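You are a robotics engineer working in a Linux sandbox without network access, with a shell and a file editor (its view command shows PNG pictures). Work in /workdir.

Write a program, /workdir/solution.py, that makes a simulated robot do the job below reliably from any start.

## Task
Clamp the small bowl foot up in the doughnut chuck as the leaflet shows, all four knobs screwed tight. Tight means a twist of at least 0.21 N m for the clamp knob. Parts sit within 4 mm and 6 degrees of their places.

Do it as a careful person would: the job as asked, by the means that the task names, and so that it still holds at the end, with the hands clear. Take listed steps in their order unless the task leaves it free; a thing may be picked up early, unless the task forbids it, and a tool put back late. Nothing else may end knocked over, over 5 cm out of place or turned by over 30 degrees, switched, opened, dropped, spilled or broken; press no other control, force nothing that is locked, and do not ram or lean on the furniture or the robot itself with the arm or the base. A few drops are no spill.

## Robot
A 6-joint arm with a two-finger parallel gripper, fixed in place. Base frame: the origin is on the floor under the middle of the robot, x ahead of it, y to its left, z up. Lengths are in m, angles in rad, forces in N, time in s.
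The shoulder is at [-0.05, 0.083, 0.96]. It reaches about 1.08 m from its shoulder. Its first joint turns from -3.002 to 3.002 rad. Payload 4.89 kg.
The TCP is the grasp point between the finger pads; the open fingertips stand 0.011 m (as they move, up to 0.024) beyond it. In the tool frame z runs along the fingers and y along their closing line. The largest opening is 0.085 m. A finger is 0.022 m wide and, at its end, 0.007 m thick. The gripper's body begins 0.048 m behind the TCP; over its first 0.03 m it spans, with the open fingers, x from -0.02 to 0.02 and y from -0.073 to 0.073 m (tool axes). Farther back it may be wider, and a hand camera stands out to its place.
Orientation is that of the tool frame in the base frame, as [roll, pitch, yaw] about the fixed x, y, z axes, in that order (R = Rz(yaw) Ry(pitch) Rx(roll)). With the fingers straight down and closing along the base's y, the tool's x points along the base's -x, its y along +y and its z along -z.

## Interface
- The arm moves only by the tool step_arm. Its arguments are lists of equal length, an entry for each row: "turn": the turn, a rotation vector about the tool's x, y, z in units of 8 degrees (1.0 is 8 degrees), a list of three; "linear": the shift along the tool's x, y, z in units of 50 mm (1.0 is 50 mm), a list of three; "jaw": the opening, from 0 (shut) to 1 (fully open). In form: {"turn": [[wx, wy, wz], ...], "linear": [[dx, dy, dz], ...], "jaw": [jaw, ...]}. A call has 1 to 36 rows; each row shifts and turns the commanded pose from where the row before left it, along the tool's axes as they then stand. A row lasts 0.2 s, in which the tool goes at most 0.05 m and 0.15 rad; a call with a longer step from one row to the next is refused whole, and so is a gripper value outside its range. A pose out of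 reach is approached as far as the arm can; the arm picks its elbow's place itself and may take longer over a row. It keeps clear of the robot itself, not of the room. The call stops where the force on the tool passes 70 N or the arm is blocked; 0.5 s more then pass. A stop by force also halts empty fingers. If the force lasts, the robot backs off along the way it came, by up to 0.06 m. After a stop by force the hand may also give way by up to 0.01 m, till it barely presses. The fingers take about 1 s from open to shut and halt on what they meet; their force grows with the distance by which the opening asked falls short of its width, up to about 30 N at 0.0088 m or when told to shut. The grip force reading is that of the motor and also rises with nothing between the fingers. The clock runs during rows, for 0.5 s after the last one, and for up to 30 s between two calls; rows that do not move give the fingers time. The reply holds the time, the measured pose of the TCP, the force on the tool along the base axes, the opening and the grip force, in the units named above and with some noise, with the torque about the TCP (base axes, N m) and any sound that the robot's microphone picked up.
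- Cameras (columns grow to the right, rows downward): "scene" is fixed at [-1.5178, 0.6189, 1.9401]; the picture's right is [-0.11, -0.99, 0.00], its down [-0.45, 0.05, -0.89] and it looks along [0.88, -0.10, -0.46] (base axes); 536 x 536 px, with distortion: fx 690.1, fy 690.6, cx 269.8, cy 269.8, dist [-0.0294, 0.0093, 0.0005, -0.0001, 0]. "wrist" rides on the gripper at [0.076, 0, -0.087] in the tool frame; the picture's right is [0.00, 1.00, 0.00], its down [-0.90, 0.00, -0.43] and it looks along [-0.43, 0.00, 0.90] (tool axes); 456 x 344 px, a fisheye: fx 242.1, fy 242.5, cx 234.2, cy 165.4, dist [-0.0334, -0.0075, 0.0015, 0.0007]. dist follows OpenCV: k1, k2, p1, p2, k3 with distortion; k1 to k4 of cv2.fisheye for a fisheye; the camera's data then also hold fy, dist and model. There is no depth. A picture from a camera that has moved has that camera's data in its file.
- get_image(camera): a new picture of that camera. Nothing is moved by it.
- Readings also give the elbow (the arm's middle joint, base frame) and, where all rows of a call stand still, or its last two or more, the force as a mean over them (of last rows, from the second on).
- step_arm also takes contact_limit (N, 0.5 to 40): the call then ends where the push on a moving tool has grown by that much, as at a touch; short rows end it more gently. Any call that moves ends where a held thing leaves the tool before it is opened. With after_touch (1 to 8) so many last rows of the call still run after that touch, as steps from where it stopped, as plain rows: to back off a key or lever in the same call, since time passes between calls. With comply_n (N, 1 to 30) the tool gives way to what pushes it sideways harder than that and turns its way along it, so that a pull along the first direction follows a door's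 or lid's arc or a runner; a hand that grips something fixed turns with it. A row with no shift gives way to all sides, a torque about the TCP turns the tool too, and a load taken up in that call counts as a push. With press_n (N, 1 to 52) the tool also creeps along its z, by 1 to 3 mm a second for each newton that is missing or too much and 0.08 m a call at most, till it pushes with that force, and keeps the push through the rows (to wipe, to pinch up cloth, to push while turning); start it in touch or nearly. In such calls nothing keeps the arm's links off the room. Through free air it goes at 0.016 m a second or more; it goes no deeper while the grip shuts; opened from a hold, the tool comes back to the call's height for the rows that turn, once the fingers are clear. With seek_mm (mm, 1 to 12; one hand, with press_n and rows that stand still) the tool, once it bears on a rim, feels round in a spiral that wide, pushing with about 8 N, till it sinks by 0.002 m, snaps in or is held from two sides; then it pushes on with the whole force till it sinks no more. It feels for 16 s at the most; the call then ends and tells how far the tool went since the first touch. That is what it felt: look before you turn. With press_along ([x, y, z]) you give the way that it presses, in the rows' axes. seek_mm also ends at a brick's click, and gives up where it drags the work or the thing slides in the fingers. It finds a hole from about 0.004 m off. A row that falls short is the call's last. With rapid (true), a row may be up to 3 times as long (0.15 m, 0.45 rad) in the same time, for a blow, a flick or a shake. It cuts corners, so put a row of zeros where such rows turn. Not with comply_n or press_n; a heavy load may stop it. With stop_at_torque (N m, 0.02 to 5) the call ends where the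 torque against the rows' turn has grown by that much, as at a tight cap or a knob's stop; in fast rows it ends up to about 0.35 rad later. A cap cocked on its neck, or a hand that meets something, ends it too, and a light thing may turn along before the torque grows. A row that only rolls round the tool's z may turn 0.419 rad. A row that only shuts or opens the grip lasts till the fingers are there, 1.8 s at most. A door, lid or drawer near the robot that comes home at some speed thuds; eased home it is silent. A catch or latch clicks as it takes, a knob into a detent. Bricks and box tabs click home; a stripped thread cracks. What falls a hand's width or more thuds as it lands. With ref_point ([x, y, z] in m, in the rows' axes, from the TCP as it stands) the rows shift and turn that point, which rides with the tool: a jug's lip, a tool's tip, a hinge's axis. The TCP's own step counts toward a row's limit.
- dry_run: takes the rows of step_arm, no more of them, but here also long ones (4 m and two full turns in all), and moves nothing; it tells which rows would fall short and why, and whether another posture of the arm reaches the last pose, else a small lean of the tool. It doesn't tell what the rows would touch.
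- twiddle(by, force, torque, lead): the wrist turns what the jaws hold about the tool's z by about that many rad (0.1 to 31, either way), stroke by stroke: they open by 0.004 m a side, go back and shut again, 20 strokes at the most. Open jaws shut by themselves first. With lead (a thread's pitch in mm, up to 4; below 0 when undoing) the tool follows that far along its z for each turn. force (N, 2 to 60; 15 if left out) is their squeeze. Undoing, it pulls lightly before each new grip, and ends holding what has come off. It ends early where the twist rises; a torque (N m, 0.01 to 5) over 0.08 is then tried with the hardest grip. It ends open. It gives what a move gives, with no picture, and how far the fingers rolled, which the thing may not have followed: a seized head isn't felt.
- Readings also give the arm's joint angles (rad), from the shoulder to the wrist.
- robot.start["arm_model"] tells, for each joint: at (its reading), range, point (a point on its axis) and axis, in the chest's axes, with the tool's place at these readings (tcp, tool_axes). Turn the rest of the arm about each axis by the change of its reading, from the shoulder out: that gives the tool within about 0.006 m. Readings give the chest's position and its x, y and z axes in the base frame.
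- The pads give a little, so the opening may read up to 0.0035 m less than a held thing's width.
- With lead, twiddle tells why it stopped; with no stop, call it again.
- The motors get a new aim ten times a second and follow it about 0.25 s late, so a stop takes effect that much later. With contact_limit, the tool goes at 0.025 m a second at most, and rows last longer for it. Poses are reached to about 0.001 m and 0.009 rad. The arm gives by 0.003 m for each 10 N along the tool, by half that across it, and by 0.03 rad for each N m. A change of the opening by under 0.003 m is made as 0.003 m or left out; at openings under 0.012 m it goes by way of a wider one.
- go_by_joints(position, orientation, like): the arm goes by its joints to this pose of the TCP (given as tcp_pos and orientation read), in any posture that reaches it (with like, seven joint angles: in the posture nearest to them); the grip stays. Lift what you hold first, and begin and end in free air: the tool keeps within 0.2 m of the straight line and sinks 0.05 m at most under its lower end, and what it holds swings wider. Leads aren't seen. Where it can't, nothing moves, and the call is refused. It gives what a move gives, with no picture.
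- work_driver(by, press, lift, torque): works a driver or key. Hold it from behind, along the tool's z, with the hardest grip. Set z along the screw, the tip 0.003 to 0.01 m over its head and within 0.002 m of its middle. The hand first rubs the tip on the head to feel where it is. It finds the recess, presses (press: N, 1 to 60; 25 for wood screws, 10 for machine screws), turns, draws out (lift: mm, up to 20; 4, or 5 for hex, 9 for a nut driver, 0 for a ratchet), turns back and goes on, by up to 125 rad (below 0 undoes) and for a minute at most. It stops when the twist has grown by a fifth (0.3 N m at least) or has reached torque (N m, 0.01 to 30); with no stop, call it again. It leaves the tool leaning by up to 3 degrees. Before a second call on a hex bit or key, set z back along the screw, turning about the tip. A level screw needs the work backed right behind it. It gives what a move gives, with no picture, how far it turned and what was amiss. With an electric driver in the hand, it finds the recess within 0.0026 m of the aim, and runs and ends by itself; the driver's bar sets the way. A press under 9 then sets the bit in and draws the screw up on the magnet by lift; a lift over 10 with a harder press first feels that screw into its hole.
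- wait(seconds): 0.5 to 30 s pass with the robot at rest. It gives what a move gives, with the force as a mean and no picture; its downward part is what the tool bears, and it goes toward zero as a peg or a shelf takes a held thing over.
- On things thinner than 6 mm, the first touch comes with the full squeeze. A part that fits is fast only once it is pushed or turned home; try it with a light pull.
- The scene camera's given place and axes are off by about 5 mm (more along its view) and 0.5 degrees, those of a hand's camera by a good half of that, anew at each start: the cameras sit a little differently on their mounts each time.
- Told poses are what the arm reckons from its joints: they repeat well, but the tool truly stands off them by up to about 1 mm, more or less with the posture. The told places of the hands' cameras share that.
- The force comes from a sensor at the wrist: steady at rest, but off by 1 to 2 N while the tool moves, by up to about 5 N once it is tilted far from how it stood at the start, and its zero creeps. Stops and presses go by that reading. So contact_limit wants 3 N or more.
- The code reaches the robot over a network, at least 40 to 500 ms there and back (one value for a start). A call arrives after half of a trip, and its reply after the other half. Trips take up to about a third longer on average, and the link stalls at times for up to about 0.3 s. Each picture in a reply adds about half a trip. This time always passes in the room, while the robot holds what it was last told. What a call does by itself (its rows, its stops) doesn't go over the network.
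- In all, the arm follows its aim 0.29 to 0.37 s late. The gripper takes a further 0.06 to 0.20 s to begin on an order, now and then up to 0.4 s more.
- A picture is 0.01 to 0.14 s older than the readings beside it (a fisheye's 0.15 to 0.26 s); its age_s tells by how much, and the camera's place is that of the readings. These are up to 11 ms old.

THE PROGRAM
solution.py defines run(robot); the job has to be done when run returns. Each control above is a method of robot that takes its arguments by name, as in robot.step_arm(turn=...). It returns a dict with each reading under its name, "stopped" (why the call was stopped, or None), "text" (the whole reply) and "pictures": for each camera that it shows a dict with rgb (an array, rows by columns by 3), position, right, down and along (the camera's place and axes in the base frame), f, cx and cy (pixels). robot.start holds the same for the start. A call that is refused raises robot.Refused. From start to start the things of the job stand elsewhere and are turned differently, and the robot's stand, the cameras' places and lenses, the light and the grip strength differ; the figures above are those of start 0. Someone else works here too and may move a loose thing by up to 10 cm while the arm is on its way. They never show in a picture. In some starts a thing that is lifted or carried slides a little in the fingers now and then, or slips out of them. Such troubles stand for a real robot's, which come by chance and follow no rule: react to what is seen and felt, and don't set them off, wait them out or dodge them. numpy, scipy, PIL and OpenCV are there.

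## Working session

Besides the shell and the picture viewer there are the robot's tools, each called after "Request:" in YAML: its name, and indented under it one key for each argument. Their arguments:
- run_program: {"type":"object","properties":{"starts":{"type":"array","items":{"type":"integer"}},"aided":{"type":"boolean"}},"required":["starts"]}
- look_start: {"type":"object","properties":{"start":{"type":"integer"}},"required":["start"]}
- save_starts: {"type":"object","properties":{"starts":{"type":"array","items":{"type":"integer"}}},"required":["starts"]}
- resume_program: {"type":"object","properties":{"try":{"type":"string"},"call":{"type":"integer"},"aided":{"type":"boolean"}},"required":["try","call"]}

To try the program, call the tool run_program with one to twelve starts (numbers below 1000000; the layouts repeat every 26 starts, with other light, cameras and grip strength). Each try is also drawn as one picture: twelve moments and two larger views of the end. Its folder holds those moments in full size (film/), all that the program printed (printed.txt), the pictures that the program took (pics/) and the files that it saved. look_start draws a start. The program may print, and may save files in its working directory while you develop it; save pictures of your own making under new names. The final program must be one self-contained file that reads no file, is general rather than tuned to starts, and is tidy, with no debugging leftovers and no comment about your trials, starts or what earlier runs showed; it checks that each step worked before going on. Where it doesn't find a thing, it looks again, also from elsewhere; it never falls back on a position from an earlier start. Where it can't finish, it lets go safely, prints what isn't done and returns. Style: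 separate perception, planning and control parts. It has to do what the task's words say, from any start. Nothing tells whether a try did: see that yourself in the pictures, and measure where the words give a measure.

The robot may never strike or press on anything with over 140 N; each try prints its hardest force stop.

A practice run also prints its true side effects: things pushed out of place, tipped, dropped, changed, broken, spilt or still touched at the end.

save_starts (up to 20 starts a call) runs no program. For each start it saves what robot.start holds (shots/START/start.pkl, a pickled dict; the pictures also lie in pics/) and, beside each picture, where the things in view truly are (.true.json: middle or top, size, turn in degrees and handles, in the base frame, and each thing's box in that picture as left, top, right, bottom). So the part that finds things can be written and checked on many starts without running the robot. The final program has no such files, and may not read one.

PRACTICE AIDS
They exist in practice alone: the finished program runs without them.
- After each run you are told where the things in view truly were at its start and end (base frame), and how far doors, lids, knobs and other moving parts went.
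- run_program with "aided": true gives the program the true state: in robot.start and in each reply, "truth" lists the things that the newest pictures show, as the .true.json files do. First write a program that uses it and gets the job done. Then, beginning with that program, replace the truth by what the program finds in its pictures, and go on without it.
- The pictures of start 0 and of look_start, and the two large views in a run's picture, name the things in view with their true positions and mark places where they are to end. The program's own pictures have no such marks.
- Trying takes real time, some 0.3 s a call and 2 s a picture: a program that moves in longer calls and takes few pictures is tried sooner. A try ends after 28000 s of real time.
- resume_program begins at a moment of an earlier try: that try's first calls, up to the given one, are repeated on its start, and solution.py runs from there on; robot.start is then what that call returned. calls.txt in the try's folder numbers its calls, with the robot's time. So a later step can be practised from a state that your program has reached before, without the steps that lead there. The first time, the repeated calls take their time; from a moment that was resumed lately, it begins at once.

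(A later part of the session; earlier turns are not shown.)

```bash
cd /workdir; ls; wc -l src/*.py
```

```text
dev
pics
runs
shots
solution.py
src
start0
view
  111 src/00_head.py
   73 src/05_dims.py
  157 src/10_camera.py
  115 src/12_bench.py
   98 src/14_edges.py
   56 src/16_fit.py
  143 src/17_parts.py
   59 src/20_scene.py
   66 src/30_kin.py
  121 src/32_space.py
  229 src/34_plan.py
   65 src/40_arm.py
 1293 total
```

```bash
cd /workdir; cat src/00_head.py src/05_dims.py src/10_camera.py
```

```text
"""Clamp the small bowl, foot up, in the doughnut chuck.

The leaflet's order: centring block, rim pad, bowl, cork collar, four stop
sleeves, clamp ring, four clamp knobs.

The file has four parts: perception (pictures to places), planning (places to
poses and paths), control (poses to calls of the robot) and the job itself.
Lengths are in metres, angles in radians, forces in newtons.
"""
from dataclasses import dataclass
from functools import cached_property, lru_cache
from itertools import product

import cv2
import numpy as np
from scipy import ndimage
from scipy.optimize import least_squares
from scipy.spatial.transform import Rotation

UP = np.array([0.0, 0.0, 1.0])
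BENCH_Z = 0.74


class Trouble(Exception):
    """A step did not work; the message says what was seen or felt."""


class Slipped(Trouble):
    """The part that was held is no longer in the fingers."""


def unit(vector):
    return vector / np.maximum(np.linalg.norm(vector, axis=-1, keepdims=True), 1e-12)


def wrap(angle, period=2 * np.pi):
    return (angle + period / 2) % period - period / 2


def heading(angle):
    """Level unit vector (or vectors) at this angle from the base's x."""
    return np.stack([np.cos(angle), np.sin(angle), np.zeros_like(angle)], -1)


def bearing(vector):
    return np.arctan2(vector[1], vector[0])


def at_height(point, z):
    return np.array([point[0], point[1], z])


def apart(a, b):
    """Level distance between two points."""
    return float(np.hypot(a[0] - b[0], a[1] - b[1]))


def angle_between(a, b):
    return float(np.arctan2(np.linalg.norm(np.cross(a, b)), a @ b))


def turn(rotation_vector):
    return Rotation.from_rotvec(rotation_vector).as_matrix()


def turn_vector(matrix):
    return Rotation.from_matrix(matrix).as_rotvec()


@dataclass
class Pose:
    """Place and axes of the tool in the base frame."""
    p: np.ndarray
    R: np.ndarray

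    @staticmethod
    def hand(p, yaw, lean=0.0):
        """Fingers down, camera facing `yaw`; `lean` swings the fingertips that way."""
        down = np.diag([-1.0, 1.0, -1.0])
        return Pose(np.array(p, float), turn(UP * yaw) @ down @ turn([0, -lean, 0]))

    @property
    def yaw(self):
        return bearing(self.R[:, 1]) - np.pi / 2

    def shifted(self, shift):
        return Pose(self.p + shift, self.R)

    def nudged(self, twist):
        """Shifted by twist[:3] and turned about its own origin by twist[3:], both in base axes."""
        return Pose(self.p + twist[:3], turn(twist[3:]) @ self.R)

    def near(self, other, distance, angle):
        return np.linalg.norm(self.p - other.p) < distance and np.trace(self.R.T @ other.R) > 1 + 2 * np.cos(angle)

    def __matmul__(self, other):
        return Pose(self.to_base(other.p), self.R @ other.R)

    def inverse(self):
        return Pose(-self.p @ self.R, self.R.T)

    def to_base(self, points):
        return self.p + np.asarray(points) @ self.R.T

    def to_tool(self, points):
        return (np.asarray(points) - self.p) @ self.R


def standing(place, yaw=0.0):
    """Frame of a thing that stands level."""
    return Pose(np.array(place, float), turn(UP * yaw))


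# ------------------------------------------------------------------- the parts

# Tints of the materials (see `tint`), as differences from the bench's green.
WOOD = np.array([0.225, -0.21, 0.35])
RUBBER = np.array([-0.24, 0.37, -0.17])
CORK = np.array([0.36, -0.34, 0.19])
CHERRY = np.array([0.49, -0.31, -0.15])
RED = np.array([1.0, 0.06, -0.5])
PAPER = np.array([0.10, 0.055, 0.35])
STEEL = np.array([0.1, 0.06, 0.3])

# The chuck's frame lies in the middle of its disc's top, with a stud on its x axis.
CHUCK_Z, CHUCK_RADIUS, CHUCK_THICKNESS = BENCH_Z + 0.056, 0.096, 0.018
STUDS = 0.079 * heading(np.arange(4) * np.pi / 2)
STUD_RADIUS, STUD_HEIGHT, PIN_HEIGHT = 0.004, 0.084, 0.015


@dataclass(frozen=True, eq=False)
class Kind:
    """A turned part; its frame lies in the middle of its underside."""
    name: str
    material: np.ndarray
    profile: tuple
    bore: float = 0.0

    @property
    def radius(self):
        return max(radius for radius, _ in self.profile)

    @property
    def height(self):
        return self.profile[-1][1]


BLOCK = Kind("centring block", WOOD, ((0.048, 0), (0.048, 0.014), (0.036, 0.028), (0.016, 0.028), (0.016, 0.040)))
PAD = Kind("rim pad", RUBBER, ((0.068, 0), (0.068, 0.008)), bore=0.049)
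BOWL = Kind("bowl", CHERRY, ((0.0554, 0), (0.0554, 0.012), (0.053, 0.024), (0.0487, 0.035), (0.0415, 0.046),
                             (0.022, 0.046), (0.022, 0.060)))
COLLAR = Kind("cork collar", CORK, ((0.044, 0), (0.044, 0.008)), bore=0.023)
SLEEVE = Kind("stop sleeve", STEEL, ((0.0094, 0), (0.0094, 0.062)), bore=0.0045)
RING = Kind("clamp ring", WOOD, ((0.092, 0), (0.092, 0.012)), bore=0.034)
KNOB = Kind("clamp knob", RED, ((0.011, 0), (0.011, 0.006), (0.0153, 0.007), (0.0153, 0.018)), bore=0.0035)
RING_HOLE = 0.005

# The leaflet's order, and for each part the places of its underside in the chuck's frame.
SEATS = {BLOCK: [0 * UP], PAD: [0 * UP], BOWL: [0.008 * UP], COLLAR: [0.054 * UP], SLEEVE: list(STUDS),
         RING: [0.062 * UP], KNOB: list(STUDS + 0.074 * UP)}
PARTS = tuple(SEATS)


@dataclass(eq=False)
class Thing:
    kind: Kind
    frame: Pose

    @property
    def middle(self):
        return self.frame.to_base(UP * self.kind.height / 2)

    @property
    def tilt(self):
        return angle_between(self.frame.R[:, 2], UP)

    def surface(self):
        """Points about 8 mm apart on the part's outside."""
        profile = np.array(self.kind.profile)
        steps = np.r_[0, np.cumsum(np.linalg.norm(np.diff(profile, axis=0), axis=1))]
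        marks = np.union1d(steps, np.arange(0, steps[-1], 0.012))
        rings = zip(np.interp(marks, steps, profile[:, 0]), np.interp(marks, steps, profile[:, 1]))
        return self.frame.to_base(np.concatenate([circle(radius, height, max(8, int(radius * 700)))[0]
                                                  for radius, height in rings]))


# ------------------------------------------------------------------ perception

def finger_reach(gap):
    """How far the fingertips stand beyond the TCP; they swing on parallel links."""
    return np.sqrt(0.0572 ** 2 - (gap / 2 - 0.0049) ** 2) - 0.0318


def hand_boxes(gap):
    """The gripper as boxes (low corner, high corner) in the tool frame."""
    tip, half = finger_reach(gap), gap / 2
    boxes = [((-0.020, -0.045, -0.080), (0.020, 0.045, -0.050))]
    for x, y0, y1, z0, z1 in ((0.011, half, half + 0.007, tip - 0.018, tip),
                              (0.011, half, half + 0.013, tip - 0.038, tip - 0.018),
                              (0.014, half - 0.002, half + 0.028, tip - 0.050, tip - 0.038),
                              (0.020, half - 0.012, half + 0.031, -0.080, tip - 0.050)):
        boxes += [((-x, y0, z0), (x, y1, z1)), ((-x, -y1, z0), (x, -y0, z1))]
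    return np.array(boxes)


def tint(rgb):
    """Log red/green, log blue/green and log green: a colour cast only shifts these."""
    logs = np.log(np.maximum(rgb, 0) + 4.0)
    return np.stack([logs[..., 0] - logs[..., 1], logs[..., 2] - logs[..., 1], logs[..., 1]], -1)


def in_sight(points, eye, screens):
    """Which points are not hidden from the eye by any of these level discs (middle, radius)."""
    to_eye, clear = eye - points, np.ones(points.shape[:-1], bool)
    for middle, radius in screens:
        rise = middle[2] - points[..., 2]
        crossing = points[..., :2] + to_eye[..., :2] * (rise / to_eye[..., 2])[..., None]
        clear &= (rise < 0.002) | (np.sum((crossing - middle[:2]) ** 2, -1) > (radius + 0.002) ** 2)
    return clear


class View:
    """A picture with its camera.

    `mount` corrects the camera's told place and axes. `screens` are level discs
    (middle, radius) that are known to hide what lies behind them.
    """

    def __init__(self, picture, mount=None, tool=None, gap=None):
        self.rgb, self.screens = picture["rgb"].astype(np.float32), []
        self.mount = np.zeros(6) if mount is None else mount
        self.tool, self.gap = tool, gap
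        self.told_place = np.array(picture["position"], float)
        axes = np.array([picture["right"], picture["down"], picture["along"]], float)
        self.told_axes = Rotation.from_matrix(axes.T).as_matrix()
        self.focal = np.array([picture["f"], picture["fy"]], float)
        self.centre = np.array([picture["cx"], picture["cy"]], float) - 0.5
        self.dist = np.array(picture["dist"], float)
        self.fisheye = picture["model"] == "fisheye"
        self.usable = self._usable_pixels()

    @property
    def place(self):
        return self.told_place + self.told_axes @ self.mount[:3]

    @property
    def axes(self):
        return self.told_axes @ turn(self.mount[3:])

    def _usable_pixels(self):
        """1 where a pixel shows the room, 0 on the picture's border and on the gripper."""
        height, width = self.rgb.shape[:2]
        usable = np.zeros((height, width), np.float32)
        usable[2:-2, 2:-2] = 1
        if self.tool is None:
            return usable
        spots = np.moveaxis(np.mgrid[0:width:2, 0:height:2], 0, -1) + 0.5
        hidden = np.linalg.norm(spots - self.centre, axis=-1) > self.focal[0]
        eye, rays = self.tool.to_tool(self.place), self.rays(spots) @ self.tool.R + 1e-12
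        margin = 0.0015 if self.mount.any() else 0.004
        for low, high in hand_boxes(self.gap):
            near, far = (low - margin - eye) / rays, (high + margin - eye) / rays
            hidden |= np.minimum(near, far).max(-1) < np.maximum(near, far).min(-1)
        return usable * ~np.kron(hidden.T, np.ones((2, 2), bool))[:height, :width]

    def _bend(self, value):
        """The lens's distortion of an angle (fisheye) or a slope (plain lens)."""
        k = self.dist
        return value * np.polyval([k[3], k[2], k[1], k[0], 1] if self.fisheye else [k[4], k[1], k[0], 1], value ** 2)

    def rays(self, spots):
        flat = (np.asarray(spots, float) - self.centre) / self.focal
        bent = np.maximum(np.linalg.norm(flat, axis=-1, keepdims=True), 1e-9)
        straight = bent
        for _ in range(5):
            straight = straight * bent / self._bend(straight)
        angle = straight if self.fisheye else np.arctan(straight)
        return np.concatenate([flat / bent * np.sin(angle), np.cos(angle)], -1) @ self.axes.T

    def project(self, points):
        local = (np.asarray(points, float) - self.place) @ self.axes
        flat, depth = local[..., :2], local[..., 2:]
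        radius = np.maximum(np.linalg.norm(flat, axis=-1, keepdims=True), 1e-12)
        angle = np.arctan2(radius, depth)
        bent = self._bend(np.minimum(angle, 1.6) if self.fisheye else np.tan(np.minimum(angle, 1.1)))
        return flat / radius * bent * self.focal + self.centre

    def pixels(self, spots):
        """Colours at picture positions, and whether each is a usable one."""
        flat = spots.reshape(-1, 2).astype(np.float32)
        count = len(flat)
        grid = np.resize(flat, (count // 1024 + 1, 1024, 2))
        colours = cv2.remap(self.rgb, grid, None, cv2.INTER_LINEAR).reshape(-1, 3)[:count]
        seen = cv2.remap(self.usable, grid, None, cv2.INTER_LINEAR).reshape(-1)[:count] > 0.99
        return colours.reshape(*spots.shape[:-1], 3), seen.reshape(spots.shape[:-1])

    @cached_property
    def well_inside(self):
        return cv2.erode(self.usable, np.ones((25, 25))) > 0

    def shows_well(self, points, tool=None):
        """Which points this camera shows near by, from above and clear of the gripper, were the tool at `tool`."""
        motion = self.tool @ (tool or self.tool).inverse()
        eye = motion.to_tool(self.place)
        spots = np.clip(self.project(motion.to_base(points)), 0, np.array(self.usable.shape[::-1]) - 1).astype(int)
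        distance = np.linalg.norm(eye - points, axis=-1)
        return (self.well_inside[spots[:, 1], spots[:, 0]] & (distance < 0.42)
                & (eye[2] - points[:, 2] > 0.72 * distance) & in_sight(points, eye, self.screens))

    def sample(self, points):
        colours, seen = self.pixels(self.project(points))
        return colours, seen & in_sight(points, self.place, self.screens)


class Grid:
    """Level square cells round a point; the first index runs along `yaw`."""

    def __init__(self, middle, half_length, half_width, cell, yaw=0.0):
        self.middle, self.cell = at_height(middle, 0.0), cell
        self.axes = heading(np.array([yaw, yaw + np.pi / 2]))
        self.half = np.round(np.array([half_length, half_width]) / cell).astype(int)
        self.shape = tuple(2 * self.half + 1)

    def point(self, index, z):
        return self.middle + (np.asarray(index) - self.half) * self.cell @ self.axes + z * UP

    def points(self, z):
        return self.point(np.moveaxis(np.indices(self.shape), 0, -1), z)

    def index(self, points):
        return (np.asarray(points) - self.middle) @ self.axes.T / self.cell + self.half

    def ring_mean(self, values, inner, outer):
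        """For each cell, the mean of `values` over a ring round it (a disc for inner <= 0)."""
        size = int(outer / self.cell) + 1
        radius = np.hypot(*np.mgrid[-size:size + 1, -size:size + 1])
        kernel = np.clip(outer / self.cell - radius + 0.5, 0, 1)
        if inner > 0:
            kernel *= np.clip(radius - inner / self.cell + 0.5, 0, 1)
        return cv2.filter2D(values.astype(np.float32), -1, (kernel / kernel.sum()).astype(np.float32),
                            borderType=cv2.BORDER_CONSTANT)
```

```bash
cd /workdir; cat src/12_bench.py src/14_edges.py src/16_fit.py
```

```text
def likeness(shade, material, spread, darkest=-0.6):
    """0 to 1: how well tints (as differences from the bench's) match a material."""
    miss = np.sum((shade[..., :2] - material[:2]) ** 2, -1)
    return np.exp(-miss / (2 * spread ** 2)) * (shade[..., 2] > material[2] + darkest)


def bench_tint(view):
    """Tint of the bench top: the greenest large patch at bench height within the arm's reach."""
    points = Grid(np.zeros(3), 1.1, 1.1, 0.006).points(BENCH_Z)
    colours, seen = view.sample(points)
    tints = tint(cv2.blur(colours, (3, 3)))
    tints = tints[ndimage.binary_erosion(seen) & (tints[..., 2] > 3.7) & (tints[..., 1] < 0.05)
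                  & (np.linalg.norm(points[..., :2], axis=-1) > 0.35)]
    if len(tints) < 500:
        return None
    warmth = tints[:, 0] + 0.5 * tints[:, 1]
    middle = np.median(tints[warmth <= np.percentile(warmth, 12)], 0)
    for _ in range(6):
        miss = np.linalg.norm(tints[:, :2] - middle[:2], axis=1)
        middle = np.median(tints[miss <= max(0.04, miss.min())], 0)
    return middle


def spot_chuck(view, bench):
    """Rough middle of the whole wooden disc that is the chuck, and a score from 0 to 1."""
    grid = Grid(np.zeros(3), 1.15, 1.15, 0.005)
    points = grid.points(CHUCK_Z)
    colours, seen = view.sample(points)
    wood = likeness(tint(cv2.blur(colours, (3, 3))) - bench, WOOD, 0.09) * seen
    score = (0.5 * grid.ring_mean(wood, 0.04, CHUCK_RADIUS) + 0.5 * grid.ring_mean(wood, 0, 0.035)
             - 0.7 * grid.ring_mean(wood, CHUCK_RADIUS + 0.005, CHUCK_RADIUS + 0.03))
    score[np.abs(np.linalg.norm(points[..., :2], axis=-1) - 0.7) > 0.35] = 0
    best = np.unravel_index(score.argmax(), score.shape)
    return points[best], float(score[best])


def bare_bench(view, bench, grid):
    """Cells in which a view shows bare bench."""
    colours, seen = view.sample(grid.points(BENCH_Z))
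    shade = tint(cv2.blur(colours, (3, 3))) - bench
    return seen & (np.linalg.norm(shade[..., :2], axis=-1) < 0.06) & (np.abs(shade[..., 2] + 0.3) < 0.7)


def large_patches(mask, least):
    """The patches of a mask that are not thin and have at least so many cells."""
    labels, _ = ndimage.label(ndimage.binary_opening(mask, iterations=2))
    return (labels > 0) & (np.bincount(labels.ravel()) >= least)[labels]


def bench_cells(views, bench, grid):
    bare = large_patches(np.any([bare_bench(view, bench, grid) for view in views], 0), 0.01 / grid.cell ** 2)
    if not bare.any():
        raise Trouble("no bench in view")
    return bare


def bench_facing(view, bench, chuck):
    """Yaw that looks straight across the bench: square to its edge on the robot's side."""
    grid = Grid(chuck, 0.6, 0.6, 0.005)
    cells = np.argwhere(bench_cells([view], bench, grid))
    points = grid.point(cells, 0.0)
    yaws = bearing(chuck) + np.radians(np.arange(-50, 50, 0.5))
    depths = points @ heading(yaws).T
    fronts = np.percentile(depths, 0.2, axis=0)
    return yaws[np.argmax(np.sum(depths < fronts + 0.02, axis=0))]


@dataclass
class Bench:
    """The bench top, in a frame whose x runs across it, away from the robot.

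    Walls are taken to stand at its back and at its ends. `cards` holds the
    leaflets that lean on it, each as (foot's x, right end's y, left end's y).
    """
    frame: Pose
    low: np.ndarray
    high: np.ndarray
    cards: list

    @property
    def yaw(self):
        return bearing(self.frame.R[:, 0])

    def room_at(self, points):
        """How far points lie inside the bench's open top."""
        flat = self.frame.to_tool(points)[..., :2]
        room = np.minimum(flat - self.low, self.high - flat).min(-1)
        for foot, right, left in self.cards:
            outside = np.stack([foot - flat[..., 0], right - flat[..., 1], flat[..., 1] - left])
            room = np.minimum(room, outside.max(0))
        return room


def measure_bench(views, bench, chuck, yaw):
    grid = Grid(chuck, 0.45, 1.0, 0.005, yaw)
    frame, points = standing(at_height(chuck, BENCH_Z), yaw), grid.points(BENCH_Z)
    flat = frame.to_tool(points)[..., :2]
    bare = bench_cells(views, bench, grid)
    low, high = np.percentile(flat[bare], [0.1, 99.9], axis=0)
    paper = np.any([seen & (likeness(tint(cv2.blur(colours, (2, 2))) - bench, PAPER, 0.035) > 0.4)
                    for colours, seen in (view.sample(points) for view in views)], 0)
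    paper &= ~bare & np.all((flat > low + 0.02) & (flat < high - 0.04), -1)
    labels, count = ndimage.label(large_patches(ndimage.binary_closing(paper, np.ones((3, 9))), 60))
    cards = []
    for label in range(1, count + 1):
        patch = labels == label
        columns = np.flatnonzero(patch.any(0))
        nearest = flat[patch.argmax(0)[columns], columns]
        foot = np.percentile(nearest[:, 0], 30)
        along = nearest[nearest[:, 0] < foot + 0.02, 1]
        if np.ptp(along) > 0.06:
            cards.append((foot - 0.01, along.min() - 0.005, along.max() + 0.005))
    return Bench(frame, low, high, cards)


# Mixes of red, green and blue in which an edge is sought.
COLOUR = np.array([[1.0, -1.0, 0.0], [0.35, 0.35, -0.7], [0.12, 0.12, 0.12]])
HUE = COLOUR[:2]
BRIGHTNESS = np.full((1, 3), 1 / 3)


@dataclass
class Edges:
    """Points of a model's outline (in its own frame) and the lines on which a view shows them.

    `inside` and `outside` are the tints beside each edge; `sought` counts the points that were in sight.
    """
    view: View
    sought: int
    points: np.ndarray
    spots: np.ndarray
    normals: np.ndarray
    inside: np.ndarray
    outside: np.ndarray

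    def only(self, keep):
        return Edges(self.view, self.sought, self.points[keep], self.spots[keep], self.normals[keep],
                     self.inside[keep], self.outside[keep])

    def misses(self, frame):
        """Pixels by which the model, standing at `frame`, misses the edges."""
        return np.sum((self.view.project(frame.to_base(self.points)) - self.spots) * self.normals, -1)


def all_misses(found, frame):
    return np.concatenate([edges.misses(frame) for edges in found] + [np.zeros(0)])


def picture_normals(view, frame, line):
    """Picture positions of a line's points, and the directions that lead out of the model there."""
    points, tangents, outward = line
    spots = view.project(frame.to_base(points))
    normals = unit(view.project(frame.to_base(points + 1e-4 * tangents)) - spots)[:, ::-1] * [1, -1]
    out = view.project(frame.to_base(points + 1e-4 * outward)) - spots
    return spots, normals * np.sign(np.sum(normals * out, -1))[:, None]


def find_edges(view, frame, line, span, mix=COLOUR):
    """The strongest edge within `span` pixels of each point of a line (points, tangents, outward)."""
    points = line[0]
    spots, normals = picture_normals(view, frame, line)
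    offsets = np.arange(-span - 2.5, span + 2.6, 0.5)
    across = spots[:, None] + offsets[:, None] * normals[:, None]
    beside = np.array([-0.7, 0, 0.7])[:, None, None, None] * (normals[:, ::-1] * [1, -1])[:, None]
    colours, seen = view.pixels(across + beside)
    colours, seen = colours.mean(0), seen.all((0, 2)) & in_sight(frame.to_base(points), view.place, view.screens)
    slope = np.linalg.norm(ndimage.gaussian_filter1d(colours @ mix.T, 1.4, axis=1, order=1), axis=-1) * 2
    peak, rows = 5 + slope[:, 5:-5].argmax(1), np.arange(len(points))
    before, top, after = (slope[rows, peak + step] for step in (-1, 0, 1))
    exact = offsets[peak] + 0.25 * (before - after) / np.minimum(before - 2 * top + after, -1e-6)
    edges = Edges(view, int(seen.sum()), points, spots + exact[:, None] * normals, normals,
                  tint(colours[rows, peak - 5]), tint(colours[rows, peak + 5]))
    return edges.only(seen & (top >= np.maximum(before, after)) & (top > 1.5))


def circle(radius, height, count, hole=False, middle=0.0):
    outward = heading(np.arange(count) * 2 * np.pi / count)
    return np.array([middle + outward * radius + UP * height, np.cross(UP, outward), -outward if hole else outward])


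def wall_in_view(view, frame, line, depth):
    """Pixels by which the wall under a rim shows beyond that rim; negative where it is turned away."""
    spots, normals = picture_normals(view, frame, line)
    return np.sum((view.project(frame.to_base(line[0] - UP * depth)) - spots) * normals, -1)


def rod_sides(view, frame, foot, radius, heights):
    side = unit(np.cross(UP, frame.to_tool(view.place) - foot))
    outward = np.repeat([side, -side], len(heights), axis=0)
    points = foot + outward * radius + np.tile(heights, 2)[:, None] * UP
    return np.array([points, np.broadcast_to(UP, points.shape), outward])


def silhouette(view, frame, profile, count):
    """The outline of a turned shape in any pose, without the bridges over its hollows."""
    around = 72
    surface = np.concatenate([circle(radius, height, around)[0] for radius, height in profile])
    eye, middle = frame.to_tool(view.place), surface.mean(0)
    sight = unit(middle - eye)
    across = np.linalg.svd(sight[None])[2][1:]
    flat = (surface - eye) @ across.T / ((surface - eye) @ sight)[:, None]
    start = cv2.convexHull(flat.astype(np.float32), returnPoints=False)[:, 0]
    end = np.roll(start, -1)
    reached = np.r_[0, np.cumsum(np.linalg.norm(flat[end] - flat[start], axis=1))]
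    piece, part = np.divmod(np.interp(np.arange(count) / count * reached[-1], reached, np.arange(len(reached))), 1)
    start, end = start[piece.astype(int)], end[piece.astype(int)]
    tangents = surface[end] - surface[start]
    points = surface[start] + part[:, None] * tangents
    outward = unit(np.cross(tangents, points - eye))
    outward *= np.sign(np.sum(outward * (points - middle), -1))[:, None]
    return np.array([points, unit(tangents), outward])[:, np.abs(start // around - end // around) <= 1]


def solve(misses, count):
    """Parameters, in units of their spread, that make the misses (pixels) smallest."""
    def costs(values):
        return np.concatenate([misses(values), 0.4 * values])
    return least_squares(costs, np.zeros(count), loss="soft_l1", f_scale=0.3, max_nfev=20, ftol=1e-4).x


def chuck_edges(view, frame, bench, span, studs):
    rim = circle(CHUCK_RADIUS, 0.0, 90)
    rim = find_edges(view, frame, rim[:, wall_in_view(view, frame, rim, CHUCK_THICKNESS) < 0.2], span)
    found = [rim.only((likeness(rim.inside - bench, WOOD, 0.1) > 0.4)
                      & (np.linalg.norm((rim.outside - bench)[:, :2], axis=1) < 0.1))]
    for foot in STUDS if studs else ():
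        sides = rod_sides(view, frame, foot, STUD_RADIUS, np.arange(0.008, 0.08, 0.003))
        rod = find_edges(view, frame, sides, span, HUE)
        found.append(rod.only((likeness(rod.outside - bench, WOOD, 0.1) > 0.4)
                              & (likeness(rod.inside - bench, WOOD, 0.1, darkest=-9) < 0.3)))
    return found


def quarter_yaw(score):
    """Angle, within a quarter turn, at which four points on the studs' circle score best."""
    yaws = np.radians(np.arange(-45, 45, 0.5))
    points = np.linalg.norm(STUDS[0]) * heading(yaws[:, None] + np.arange(4) * np.pi / 2)
    return yaws[ndimage.gaussian_filter1d(score(points).sum(1), 4, mode="wrap").argmax()]


def measure_chuck(views, middle, bench):
    """Frame of the empty chuck. The camera mount that the views share is set right along with it."""
    mount, first = views[0].mount, standing(at_height(middle, CHUCK_Z))
    spread = np.array([0.003] * 3 + [0.006] * 3 + [0.02, 0.02, 0.0005, 0.05])

    def placed(values):
        steps = values * spread
        mount[:] = steps[:6]
        return first.nudged(np.r_[steps[6:9], 0, 0, steps[9]])

    def refit(frame, spans, studs):
        for span in spans:
            found = [edges for view in views for edges in chuck_edges(view, frame, bench, span, studs)]
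            frame = placed(solve(lambda values: all_misses(found, placed(values)), len(spread)))
        return frame, np.abs(all_misses(found, frame))

    def not_wood(feet):
        points = middle + feet[:, :, None] + np.linspace(0.004, 0.02, 5)[:, None] * UP
        return sum(np.sum(seen * (1 - likeness(tint(colours) - bench, WOOD, 0.1, darkest=-9)), -1)
                   for colours, seen in (view.sample(points) for view in views))

    middle = refit(first, (10, 4), studs=False)[0].p
    first = standing(at_height(middle, CHUCK_Z), quarter_yaw(not_wood))
    frame, misses = refit(first, (4, 2), studs=True)
    if len(misses) < 400 or np.median(misses) > 0.35:
        raise Trouble("what was taken for the chuck does not match its outline")
    return frame
```

```bash
cd /workdir; cat src/17_parts.py src/20_scene.py src/30_kin.py
```

```text
def twists(axes, shifts, turns=(0, 0, 0)):
    """The ways in which a fit may move a frame: spreads of shifts along, and turns about, these axes."""
    ways = np.kron(np.eye(2), axes.T) * np.r_[shifts, turns][:, None]
    return ways[ways.any(1)]


@dataclass
class Match:
    """A part fitted to pictures: `hits` edge points lie on its outline, a `share` of those in sight."""
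    thing: Thing
    hits: int
    share: float

    @property
    def good(self):
        return self.hits >= 18 and self.share >= 0.5


class PartFinder:
    """Finds parts in views; colours are judged against the bench's tint."""

    def __init__(self, bench):
        self.bench = bench

    def looks_like(self, kind, tints):
        return likeness(tints - self.bench, kind.material, 0.2 if kind is KNOB else 0.1, darkest=-0.9)

    def edges(self, view, kind, frame, span):
        """Edges that a view shows of a part that stands about at `frame`."""
        def coloured(line):
            edges = find_edges(view, frame, line, span)
            step = np.linalg.norm((edges.inside - edges.outside)[:, :2], axis=1)
            return edges.only((self.looks_like(kind, edges.inside) > 0.25) & (step > 0.1))

        def shaded(line, reach=3):
            edges = find_edges(view, frame, line, min(span, reach), BRIGHTNESS)
            return edges.only(edges.inside[:, 2] > edges.outside[:, 2] + 0.1)

        def wall(rim):
            height = wall_in_view(view, frame, rim, kind.height)
            foot = rim - np.array([kind.height, 0, 0])[:, None, None] * UP
            return [coloured(rim[:, height < 0.5]), shaded(rim[:, height > 5]), coloured(foot[:, height > span + 4])]

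        if kind in (PAD, COLLAR, RING):
            found = wall(circle(kind.radius, kind.height, 90)) + wall(circle(kind.bore, kind.height, 72, hole=True))
            if kind is RING and span <= 3:
                found += [shaded(circle(RING_HOLE, kind.height, 20, True, stud)) for stud in STUDS]
            return found
        outline = silhouette(view, frame, kind.profile, 90 if kind.radius > 0.02 else 42)
        if kind in (BLOCK, BOWL):
            return [coloured(outline[:, (outline[0, :, 2] > 0.002) | (kind is BOWL)])]
        eye = frame.to_tool(view.place)
        end = kind.height if eye[2] > 0 else 0.0
        ends_on = abs(unit(eye)[2]) > 0.45
        found = [shaded(circle(kind.bore, end, 24, hole=True), 5)] if ends_on else []
        if kind is KNOB:
            return found + [coloured(outline)]
        if abs(frame.R[2, 2]) > 0.7:
            return found + [shaded(circle(kind.radius, end, 40), 4)]
        return [find_edges(view, frame, outline, span, BRIGHTNESS)]

    def fit(self, views, thing, ways, spans=(6, 3, 2)):
        """Moves a part in the given ways till its outline lies on the edges seen."""
        kind, first, frame = thing.kind, thing.frame, thing.frame
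        for span in spans:
            found = [edges for view in views for edges in self.edges(view, kind, frame, span)]
            frame = first.nudged(solve(lambda mix: all_misses(found, first.nudged(mix @ ways)), len(ways)) @ ways)
        hits = int(np.sum(np.abs(all_misses(found, frame)) < (1.3 if kind is KNOB else 0.7)))
        return Match(Thing(kind, frame), hits, hits / max(sum(edges.sought for edges in found), 1))

    def fit_level(self, views, thing):
        """Fit of a part that rests on a level surface."""
        match = self.fit(views, thing, twists(np.eye(3), (0.01, 0.01, 0)))
        if thing.kind is RING:
            turned = Thing(RING, self.ring_holes(views, match.thing.frame))
            match = self.fit(views, turned, twists(np.eye(3), (0.003, 0.003, 0), (0, 0, 0.03)), (3, 2))
        return match

    def ring_holes(self, views, frame):
        """The clamp ring's frame, turned so that one of its four small holes lies on the x axis."""
        def unlike_the_rest(holes):
            score = np.zeros(holes.shape[:2])
            for view in views:
                colours, seen = view.sample(frame.to_base(holes + RING.height * UP))
                if seen.any():
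                    tints = tint(colours)
                    score += seen * np.minimum(np.linalg.norm(tints - np.median(tints[seen], 0), axis=-1), 0.5)
            return score
        return frame @ standing(np.zeros(3), quarter_yaw(unlike_the_rest))

    def is_gone(self, view, thing):
        """Whether a view shows nothing but even, bare bench where a part was."""
        points = np.concatenate([thing.surface(), thing.frame.to_base([[0, 0, thing.kind.height]] * 4)])
        colours, seen = view.sample(points)
        if seen.mean() < 0.5 or np.linalg.norm(view.place - thing.middle) > 0.45:
            return False
        shade = tint(colours[seen]) - self.bench
        if thing.kind is SLEEVE:
            return seen.all() and np.ptp(shade[:, 2]) < 0.3 and np.linalg.norm(shade[:, :2].mean(0)) < 0.05
        return np.mean(np.linalg.norm(shade[:, :2], axis=1) < 0.1) > 0.6

    def _template(self, view, kind, grid, floor):
        """For each cell: how much it looks like the middle of an upright part, and how much of that is in sight."""
        height = {BLOCK: 0.016, BOWL: 0.018}.get(kind, kind.height)
        colours, seen = view.sample(grid.points(floor + height))
        tints, radius = tint(colours), kind.radius

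        def mean(values, inner, outer):
            return grid.ring_mean(values * seen, inner, outer) / (grid.ring_mean(seen, inner, outer) + 0.02)

        if kind is SLEEVE:
            rim, hole, around = (mean(tints[..., 2], *ring) for ring in ((0.0055, 0.0085), (0, 0.003), (0.0115, 0.015)))
            steel = mean(likeness(tints - self.bench, STEEL, 0.12, darkest=-9), 0.0055, 0.0085)
            score = np.clip(np.minimum((rim - hole) * 1.2, (rim - around) * 3), 0, 1) * steel
            return score, np.clip(grid.ring_mean(seen, 0, 0.015) * 10 - 9, 0, 1)
        like = self.looks_like(kind, tints)
        score = mean(like, kind.bore * 1.05, radius * 0.93) - mean(like, radius + 0.005, radius + 0.012)
        if kind.bore > 0.01:
            score -= mean(like, 0, kind.bore - 0.004)
        return score, np.clip(grid.ring_mean(seen, 0, radius) * 2.5 - 1, 0, 1)

    def upright(self, views, kind, middle, reach, yaw, allowed, floor=BENCH_Z):
        """Matches for the parts of one kind that stand upright within `reach` (length, width) of a point."""
        grid = Grid(middle, *reach, min(max(kind.radius / 12, 0.00125), 0.003), yaw)
        points = grid.points(floor)
        total, weights = np.zeros(grid.shape), np.zeros(grid.shape)
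        for view in views:
            score, weight = self._template(view, kind, grid, floor)
            weight = weight * (0.3 / np.linalg.norm(points - view.place, axis=-1)) ** 6
            total, weights = total + weight * score, weights + weight
        score = total / (weights + 0.01) * allowed(points)
        peaks = (score == ndimage.maximum_filter(score, int(2 * kind.radius / grid.cell))) & (score > 0.3)
        matches = [self.fit_level(nearest_views(views, point), Thing(kind, standing(point))) for point in points[peaks]]
        return [match for match in matches if match.good]


def nearest_views(views, point):
    """The views that show a point about as large as the best of them does."""
    distances = np.array([np.linalg.norm(view.place - point) * (1 if view.sample(point[None] + UP * 0.03)[1][0] else 1.5)
                          for view in views])
    return [view for view, distance in zip(views, distances) if distance <= 1.3 * distances.min()]


class Scene:
    """What is known of the bench: the chuck, the parts seated on it, the loose parts, and other clutter."""

    def __init__(self, finder, bench, chuck):
        self.finder, self.bench, self.chuck = finder, bench, chuck
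        self.seated, self.loose, self.clutter = [], [], []

    def screens(self):
        discs = [(self.chuck.p, CHUCK_RADIUS), (self.chuck.p - CHUCK_THICKNESS * UP, CHUCK_RADIUS)]
        return discs + [(thing.frame.to_base(height * UP), radius) for thing in self.seated
                        for radius, height in thing.kind.profile if radius > 0.02]

    def free_seats(self, kind):
        seats = self.chuck.to_base(SEATS[kind])
        return [seat for seat in seats
                if all(apart(seat, thing.frame.p) > 0.02 for thing in self.seated if thing.kind is kind)]

    def loose_of(self, kind):
        return [thing for thing in self.loose if thing.kind is kind]

    def missing(self):
        return [kind for kind in PARTS if len(self.loose_of(kind)) < len(self.free_seats(kind))]

    def open_top(self, points):
        return self.bench.room_at(points) > 0

    def update(self, views, middle, reach):
        """Forgets the loose parts that these views show to be gone, and notes those that they show."""
        self.loose = [thing for thing in self.loose if not any(self.finder.is_gone(view, thing) for view in views)]
        for kind in PARTS:
            if self.free_seats(kind):
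                for match in self.finder.upright(views, kind, middle, reach, self.bench.yaw, self.open_top):
                    self.note(match.thing)

    def note(self, thing):
        same = [known for known in self.loose_of(thing.kind)
                if np.linalg.norm(known.middle - thing.middle) < 1.5 * thing.kind.radius]
        if same:
            same[0].frame = thing.frame
        else:
            self.loose.append(thing)

    def note_clutter(self, views):
        """Whatever else stands on the bench, as (middle, radius, height) of a cylinder round it."""
        grid = Grid(self.chuck.p, 0.35, 1.0, 0.003, self.bench.yaw)
        points = grid.points(BENCH_Z)
        covered = np.any([view.sample(points)[1] for view in views], 0) & (self.bench.room_at(points) > 0.012)
        covered &= ~np.any([bare_bench(view, self.finder.bench, grid) for view in views], 0)
        known = [(self.chuck.p, CHUCK_RADIUS + 0.02)] + [(thing.middle, thing.kind.radius) for thing in self.loose]
        for middle, radius in known:
            covered &= np.linalg.norm((points - middle)[..., :2], axis=-1) > radius + 0.018
        labels, count = ndimage.label(ndimage.binary_opening(covered))
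        self.clutter = []
        for label in range(1, count + 1):
            middle, radius = cv2.minEnclosingCircle(points[labels == label][:, :2].astype(np.float32))
            if 0.006 < radius < 0.08:
                self.clutter.append((at_height(middle, BENCH_Z), radius + 0.004, min(5 * radius, 0.16)))


# -------------------------------------------------------------------- planning

class Kinematics:
    """The arm's elbow-up posture for a tool pose, from the arm model that the robot gives."""

    def __init__(self, start):
        model = start["arm_model"]
        points = np.array(model["point"]) + start["chest position"]
        forward, left = heading(np.array([0, np.pi / 2]) + model["at"][0])
        plane = points @ np.array([forward, UP]).T
        self.shoulder = at_height(points[0], points[1, 2])
        self.upper_arm = np.linalg.norm(plane[3] - plane[1])
        self.forearm = np.linalg.norm(plane[4] - plane[3])
        self.forearm_side, self.wrist_side = (points[[4, 5]] - points[0]) @ left
        hand_axis, wrist_axis = np.array(model["axis"][6]), np.array(model["axis"][5])
        self.wrist_link = abs((points[6] - points[5]) @ wrist_axis)
        self.hand_link = (np.array(model["tcp"]) + start["chest position"] - points[5]) @ hand_axis
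        self.elbow_range = (model["range"][3][0] + 0.25, model["range"][3][1] - 0.1)
        self.roll_limit = model["range"][6][1] - 0.06

    def swing(self, pose):
        """Angle of the first joint."""
        out = pose.p - self.hand_link * pose.R[:, 2] - self.shoulder
        return bearing(out) - np.arcsin(min(self.wrist_side / np.hypot(out[0], out[1]), 1.0))

    def balls(self, pose):
        """Centres and radii of balls that cover forearm and wrist; None if out of reach."""
        hand_axis, swing = pose.R[:, 2], self.swing(pose)
        left = heading(swing + np.pi / 2)
        wrist_axis = np.cross(hand_axis, left)
        if np.linalg.norm(wrist_axis) < 0.35:
            return None
        wrist_axis = unit(wrist_axis)
        roll = np.arctan2(pose.R[:, 1] @ wrist_axis, pose.R[:, 1] @ np.cross(wrist_axis, hand_axis))
        outer = pose.p - self.hand_link * hand_axis
        middle = outer - self.wrist_link * wrist_axis
        inner = middle - (self.wrist_side - self.forearm_side) * left
        root = self.shoulder + self.forearm_side * left
        span = np.linalg.norm(inner - root)
        bend = (span ** 2 - self.upper_arm ** 2 - self.forearm ** 2) / (2 * self.upper_arm * self.forearm)
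        if not np.cos(self.elbow_range[1]) < bend < np.cos(self.elbow_range[0]) or abs(roll) > self.roll_limit:
            return None
        along = (span ** 2 + self.upper_arm ** 2 - self.forearm ** 2) / (2 * span)
        line = unit(inner - root)
        elbow = root + along * line + np.sqrt(self.upper_arm ** 2 - along ** 2) * np.cross(line, left)
        centres = [elbow, (elbow + inner) / 2, (elbow + 3 * inner) / 4, inner - 0.02 * left, middle, outer,
                   outer + 0.06 * hand_axis]
        return np.array(centres), np.array([0.08, 0.05, 0.05, 0.055, 0.06, 0.06, 0.048])

    def between(self, start, end, step=0.028):
        """Poses from start (left out) straight to end, eased in and out; the hand rolls the way its joint can."""
        swing = self.swing(start)
        first = swing + wrap(start.yaw - swing)
        swing += wrap(self.swing(end) - swing)
        spin = swing + wrap(end.yaw - swing) - first
        tilt = turn_vector((turn(UP * spin) @ start.R).T @ end.R)
        count = int(np.ceil(max(np.linalg.norm(end.p - start.p) / step, (abs(spin) + np.linalg.norm(tilt)) / 0.09, 1)))
        return [Pose(start.p + part * (end.p - start.p), turn(UP * spin * part) @ start.R @ turn(tilt * part))
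                for part in (1 - np.cos(np.arange(1, count + 1) / count * np.pi)) / 2]

    def through(self, corners, step=0.028):
        """Poses from the first of these corners (left out) through the others."""
        return [pose for start, end in zip(corners, corners[1:]) if not end.near(start, 0.0002, 0.001)
                for pose in self.between(start, end, step)]
```

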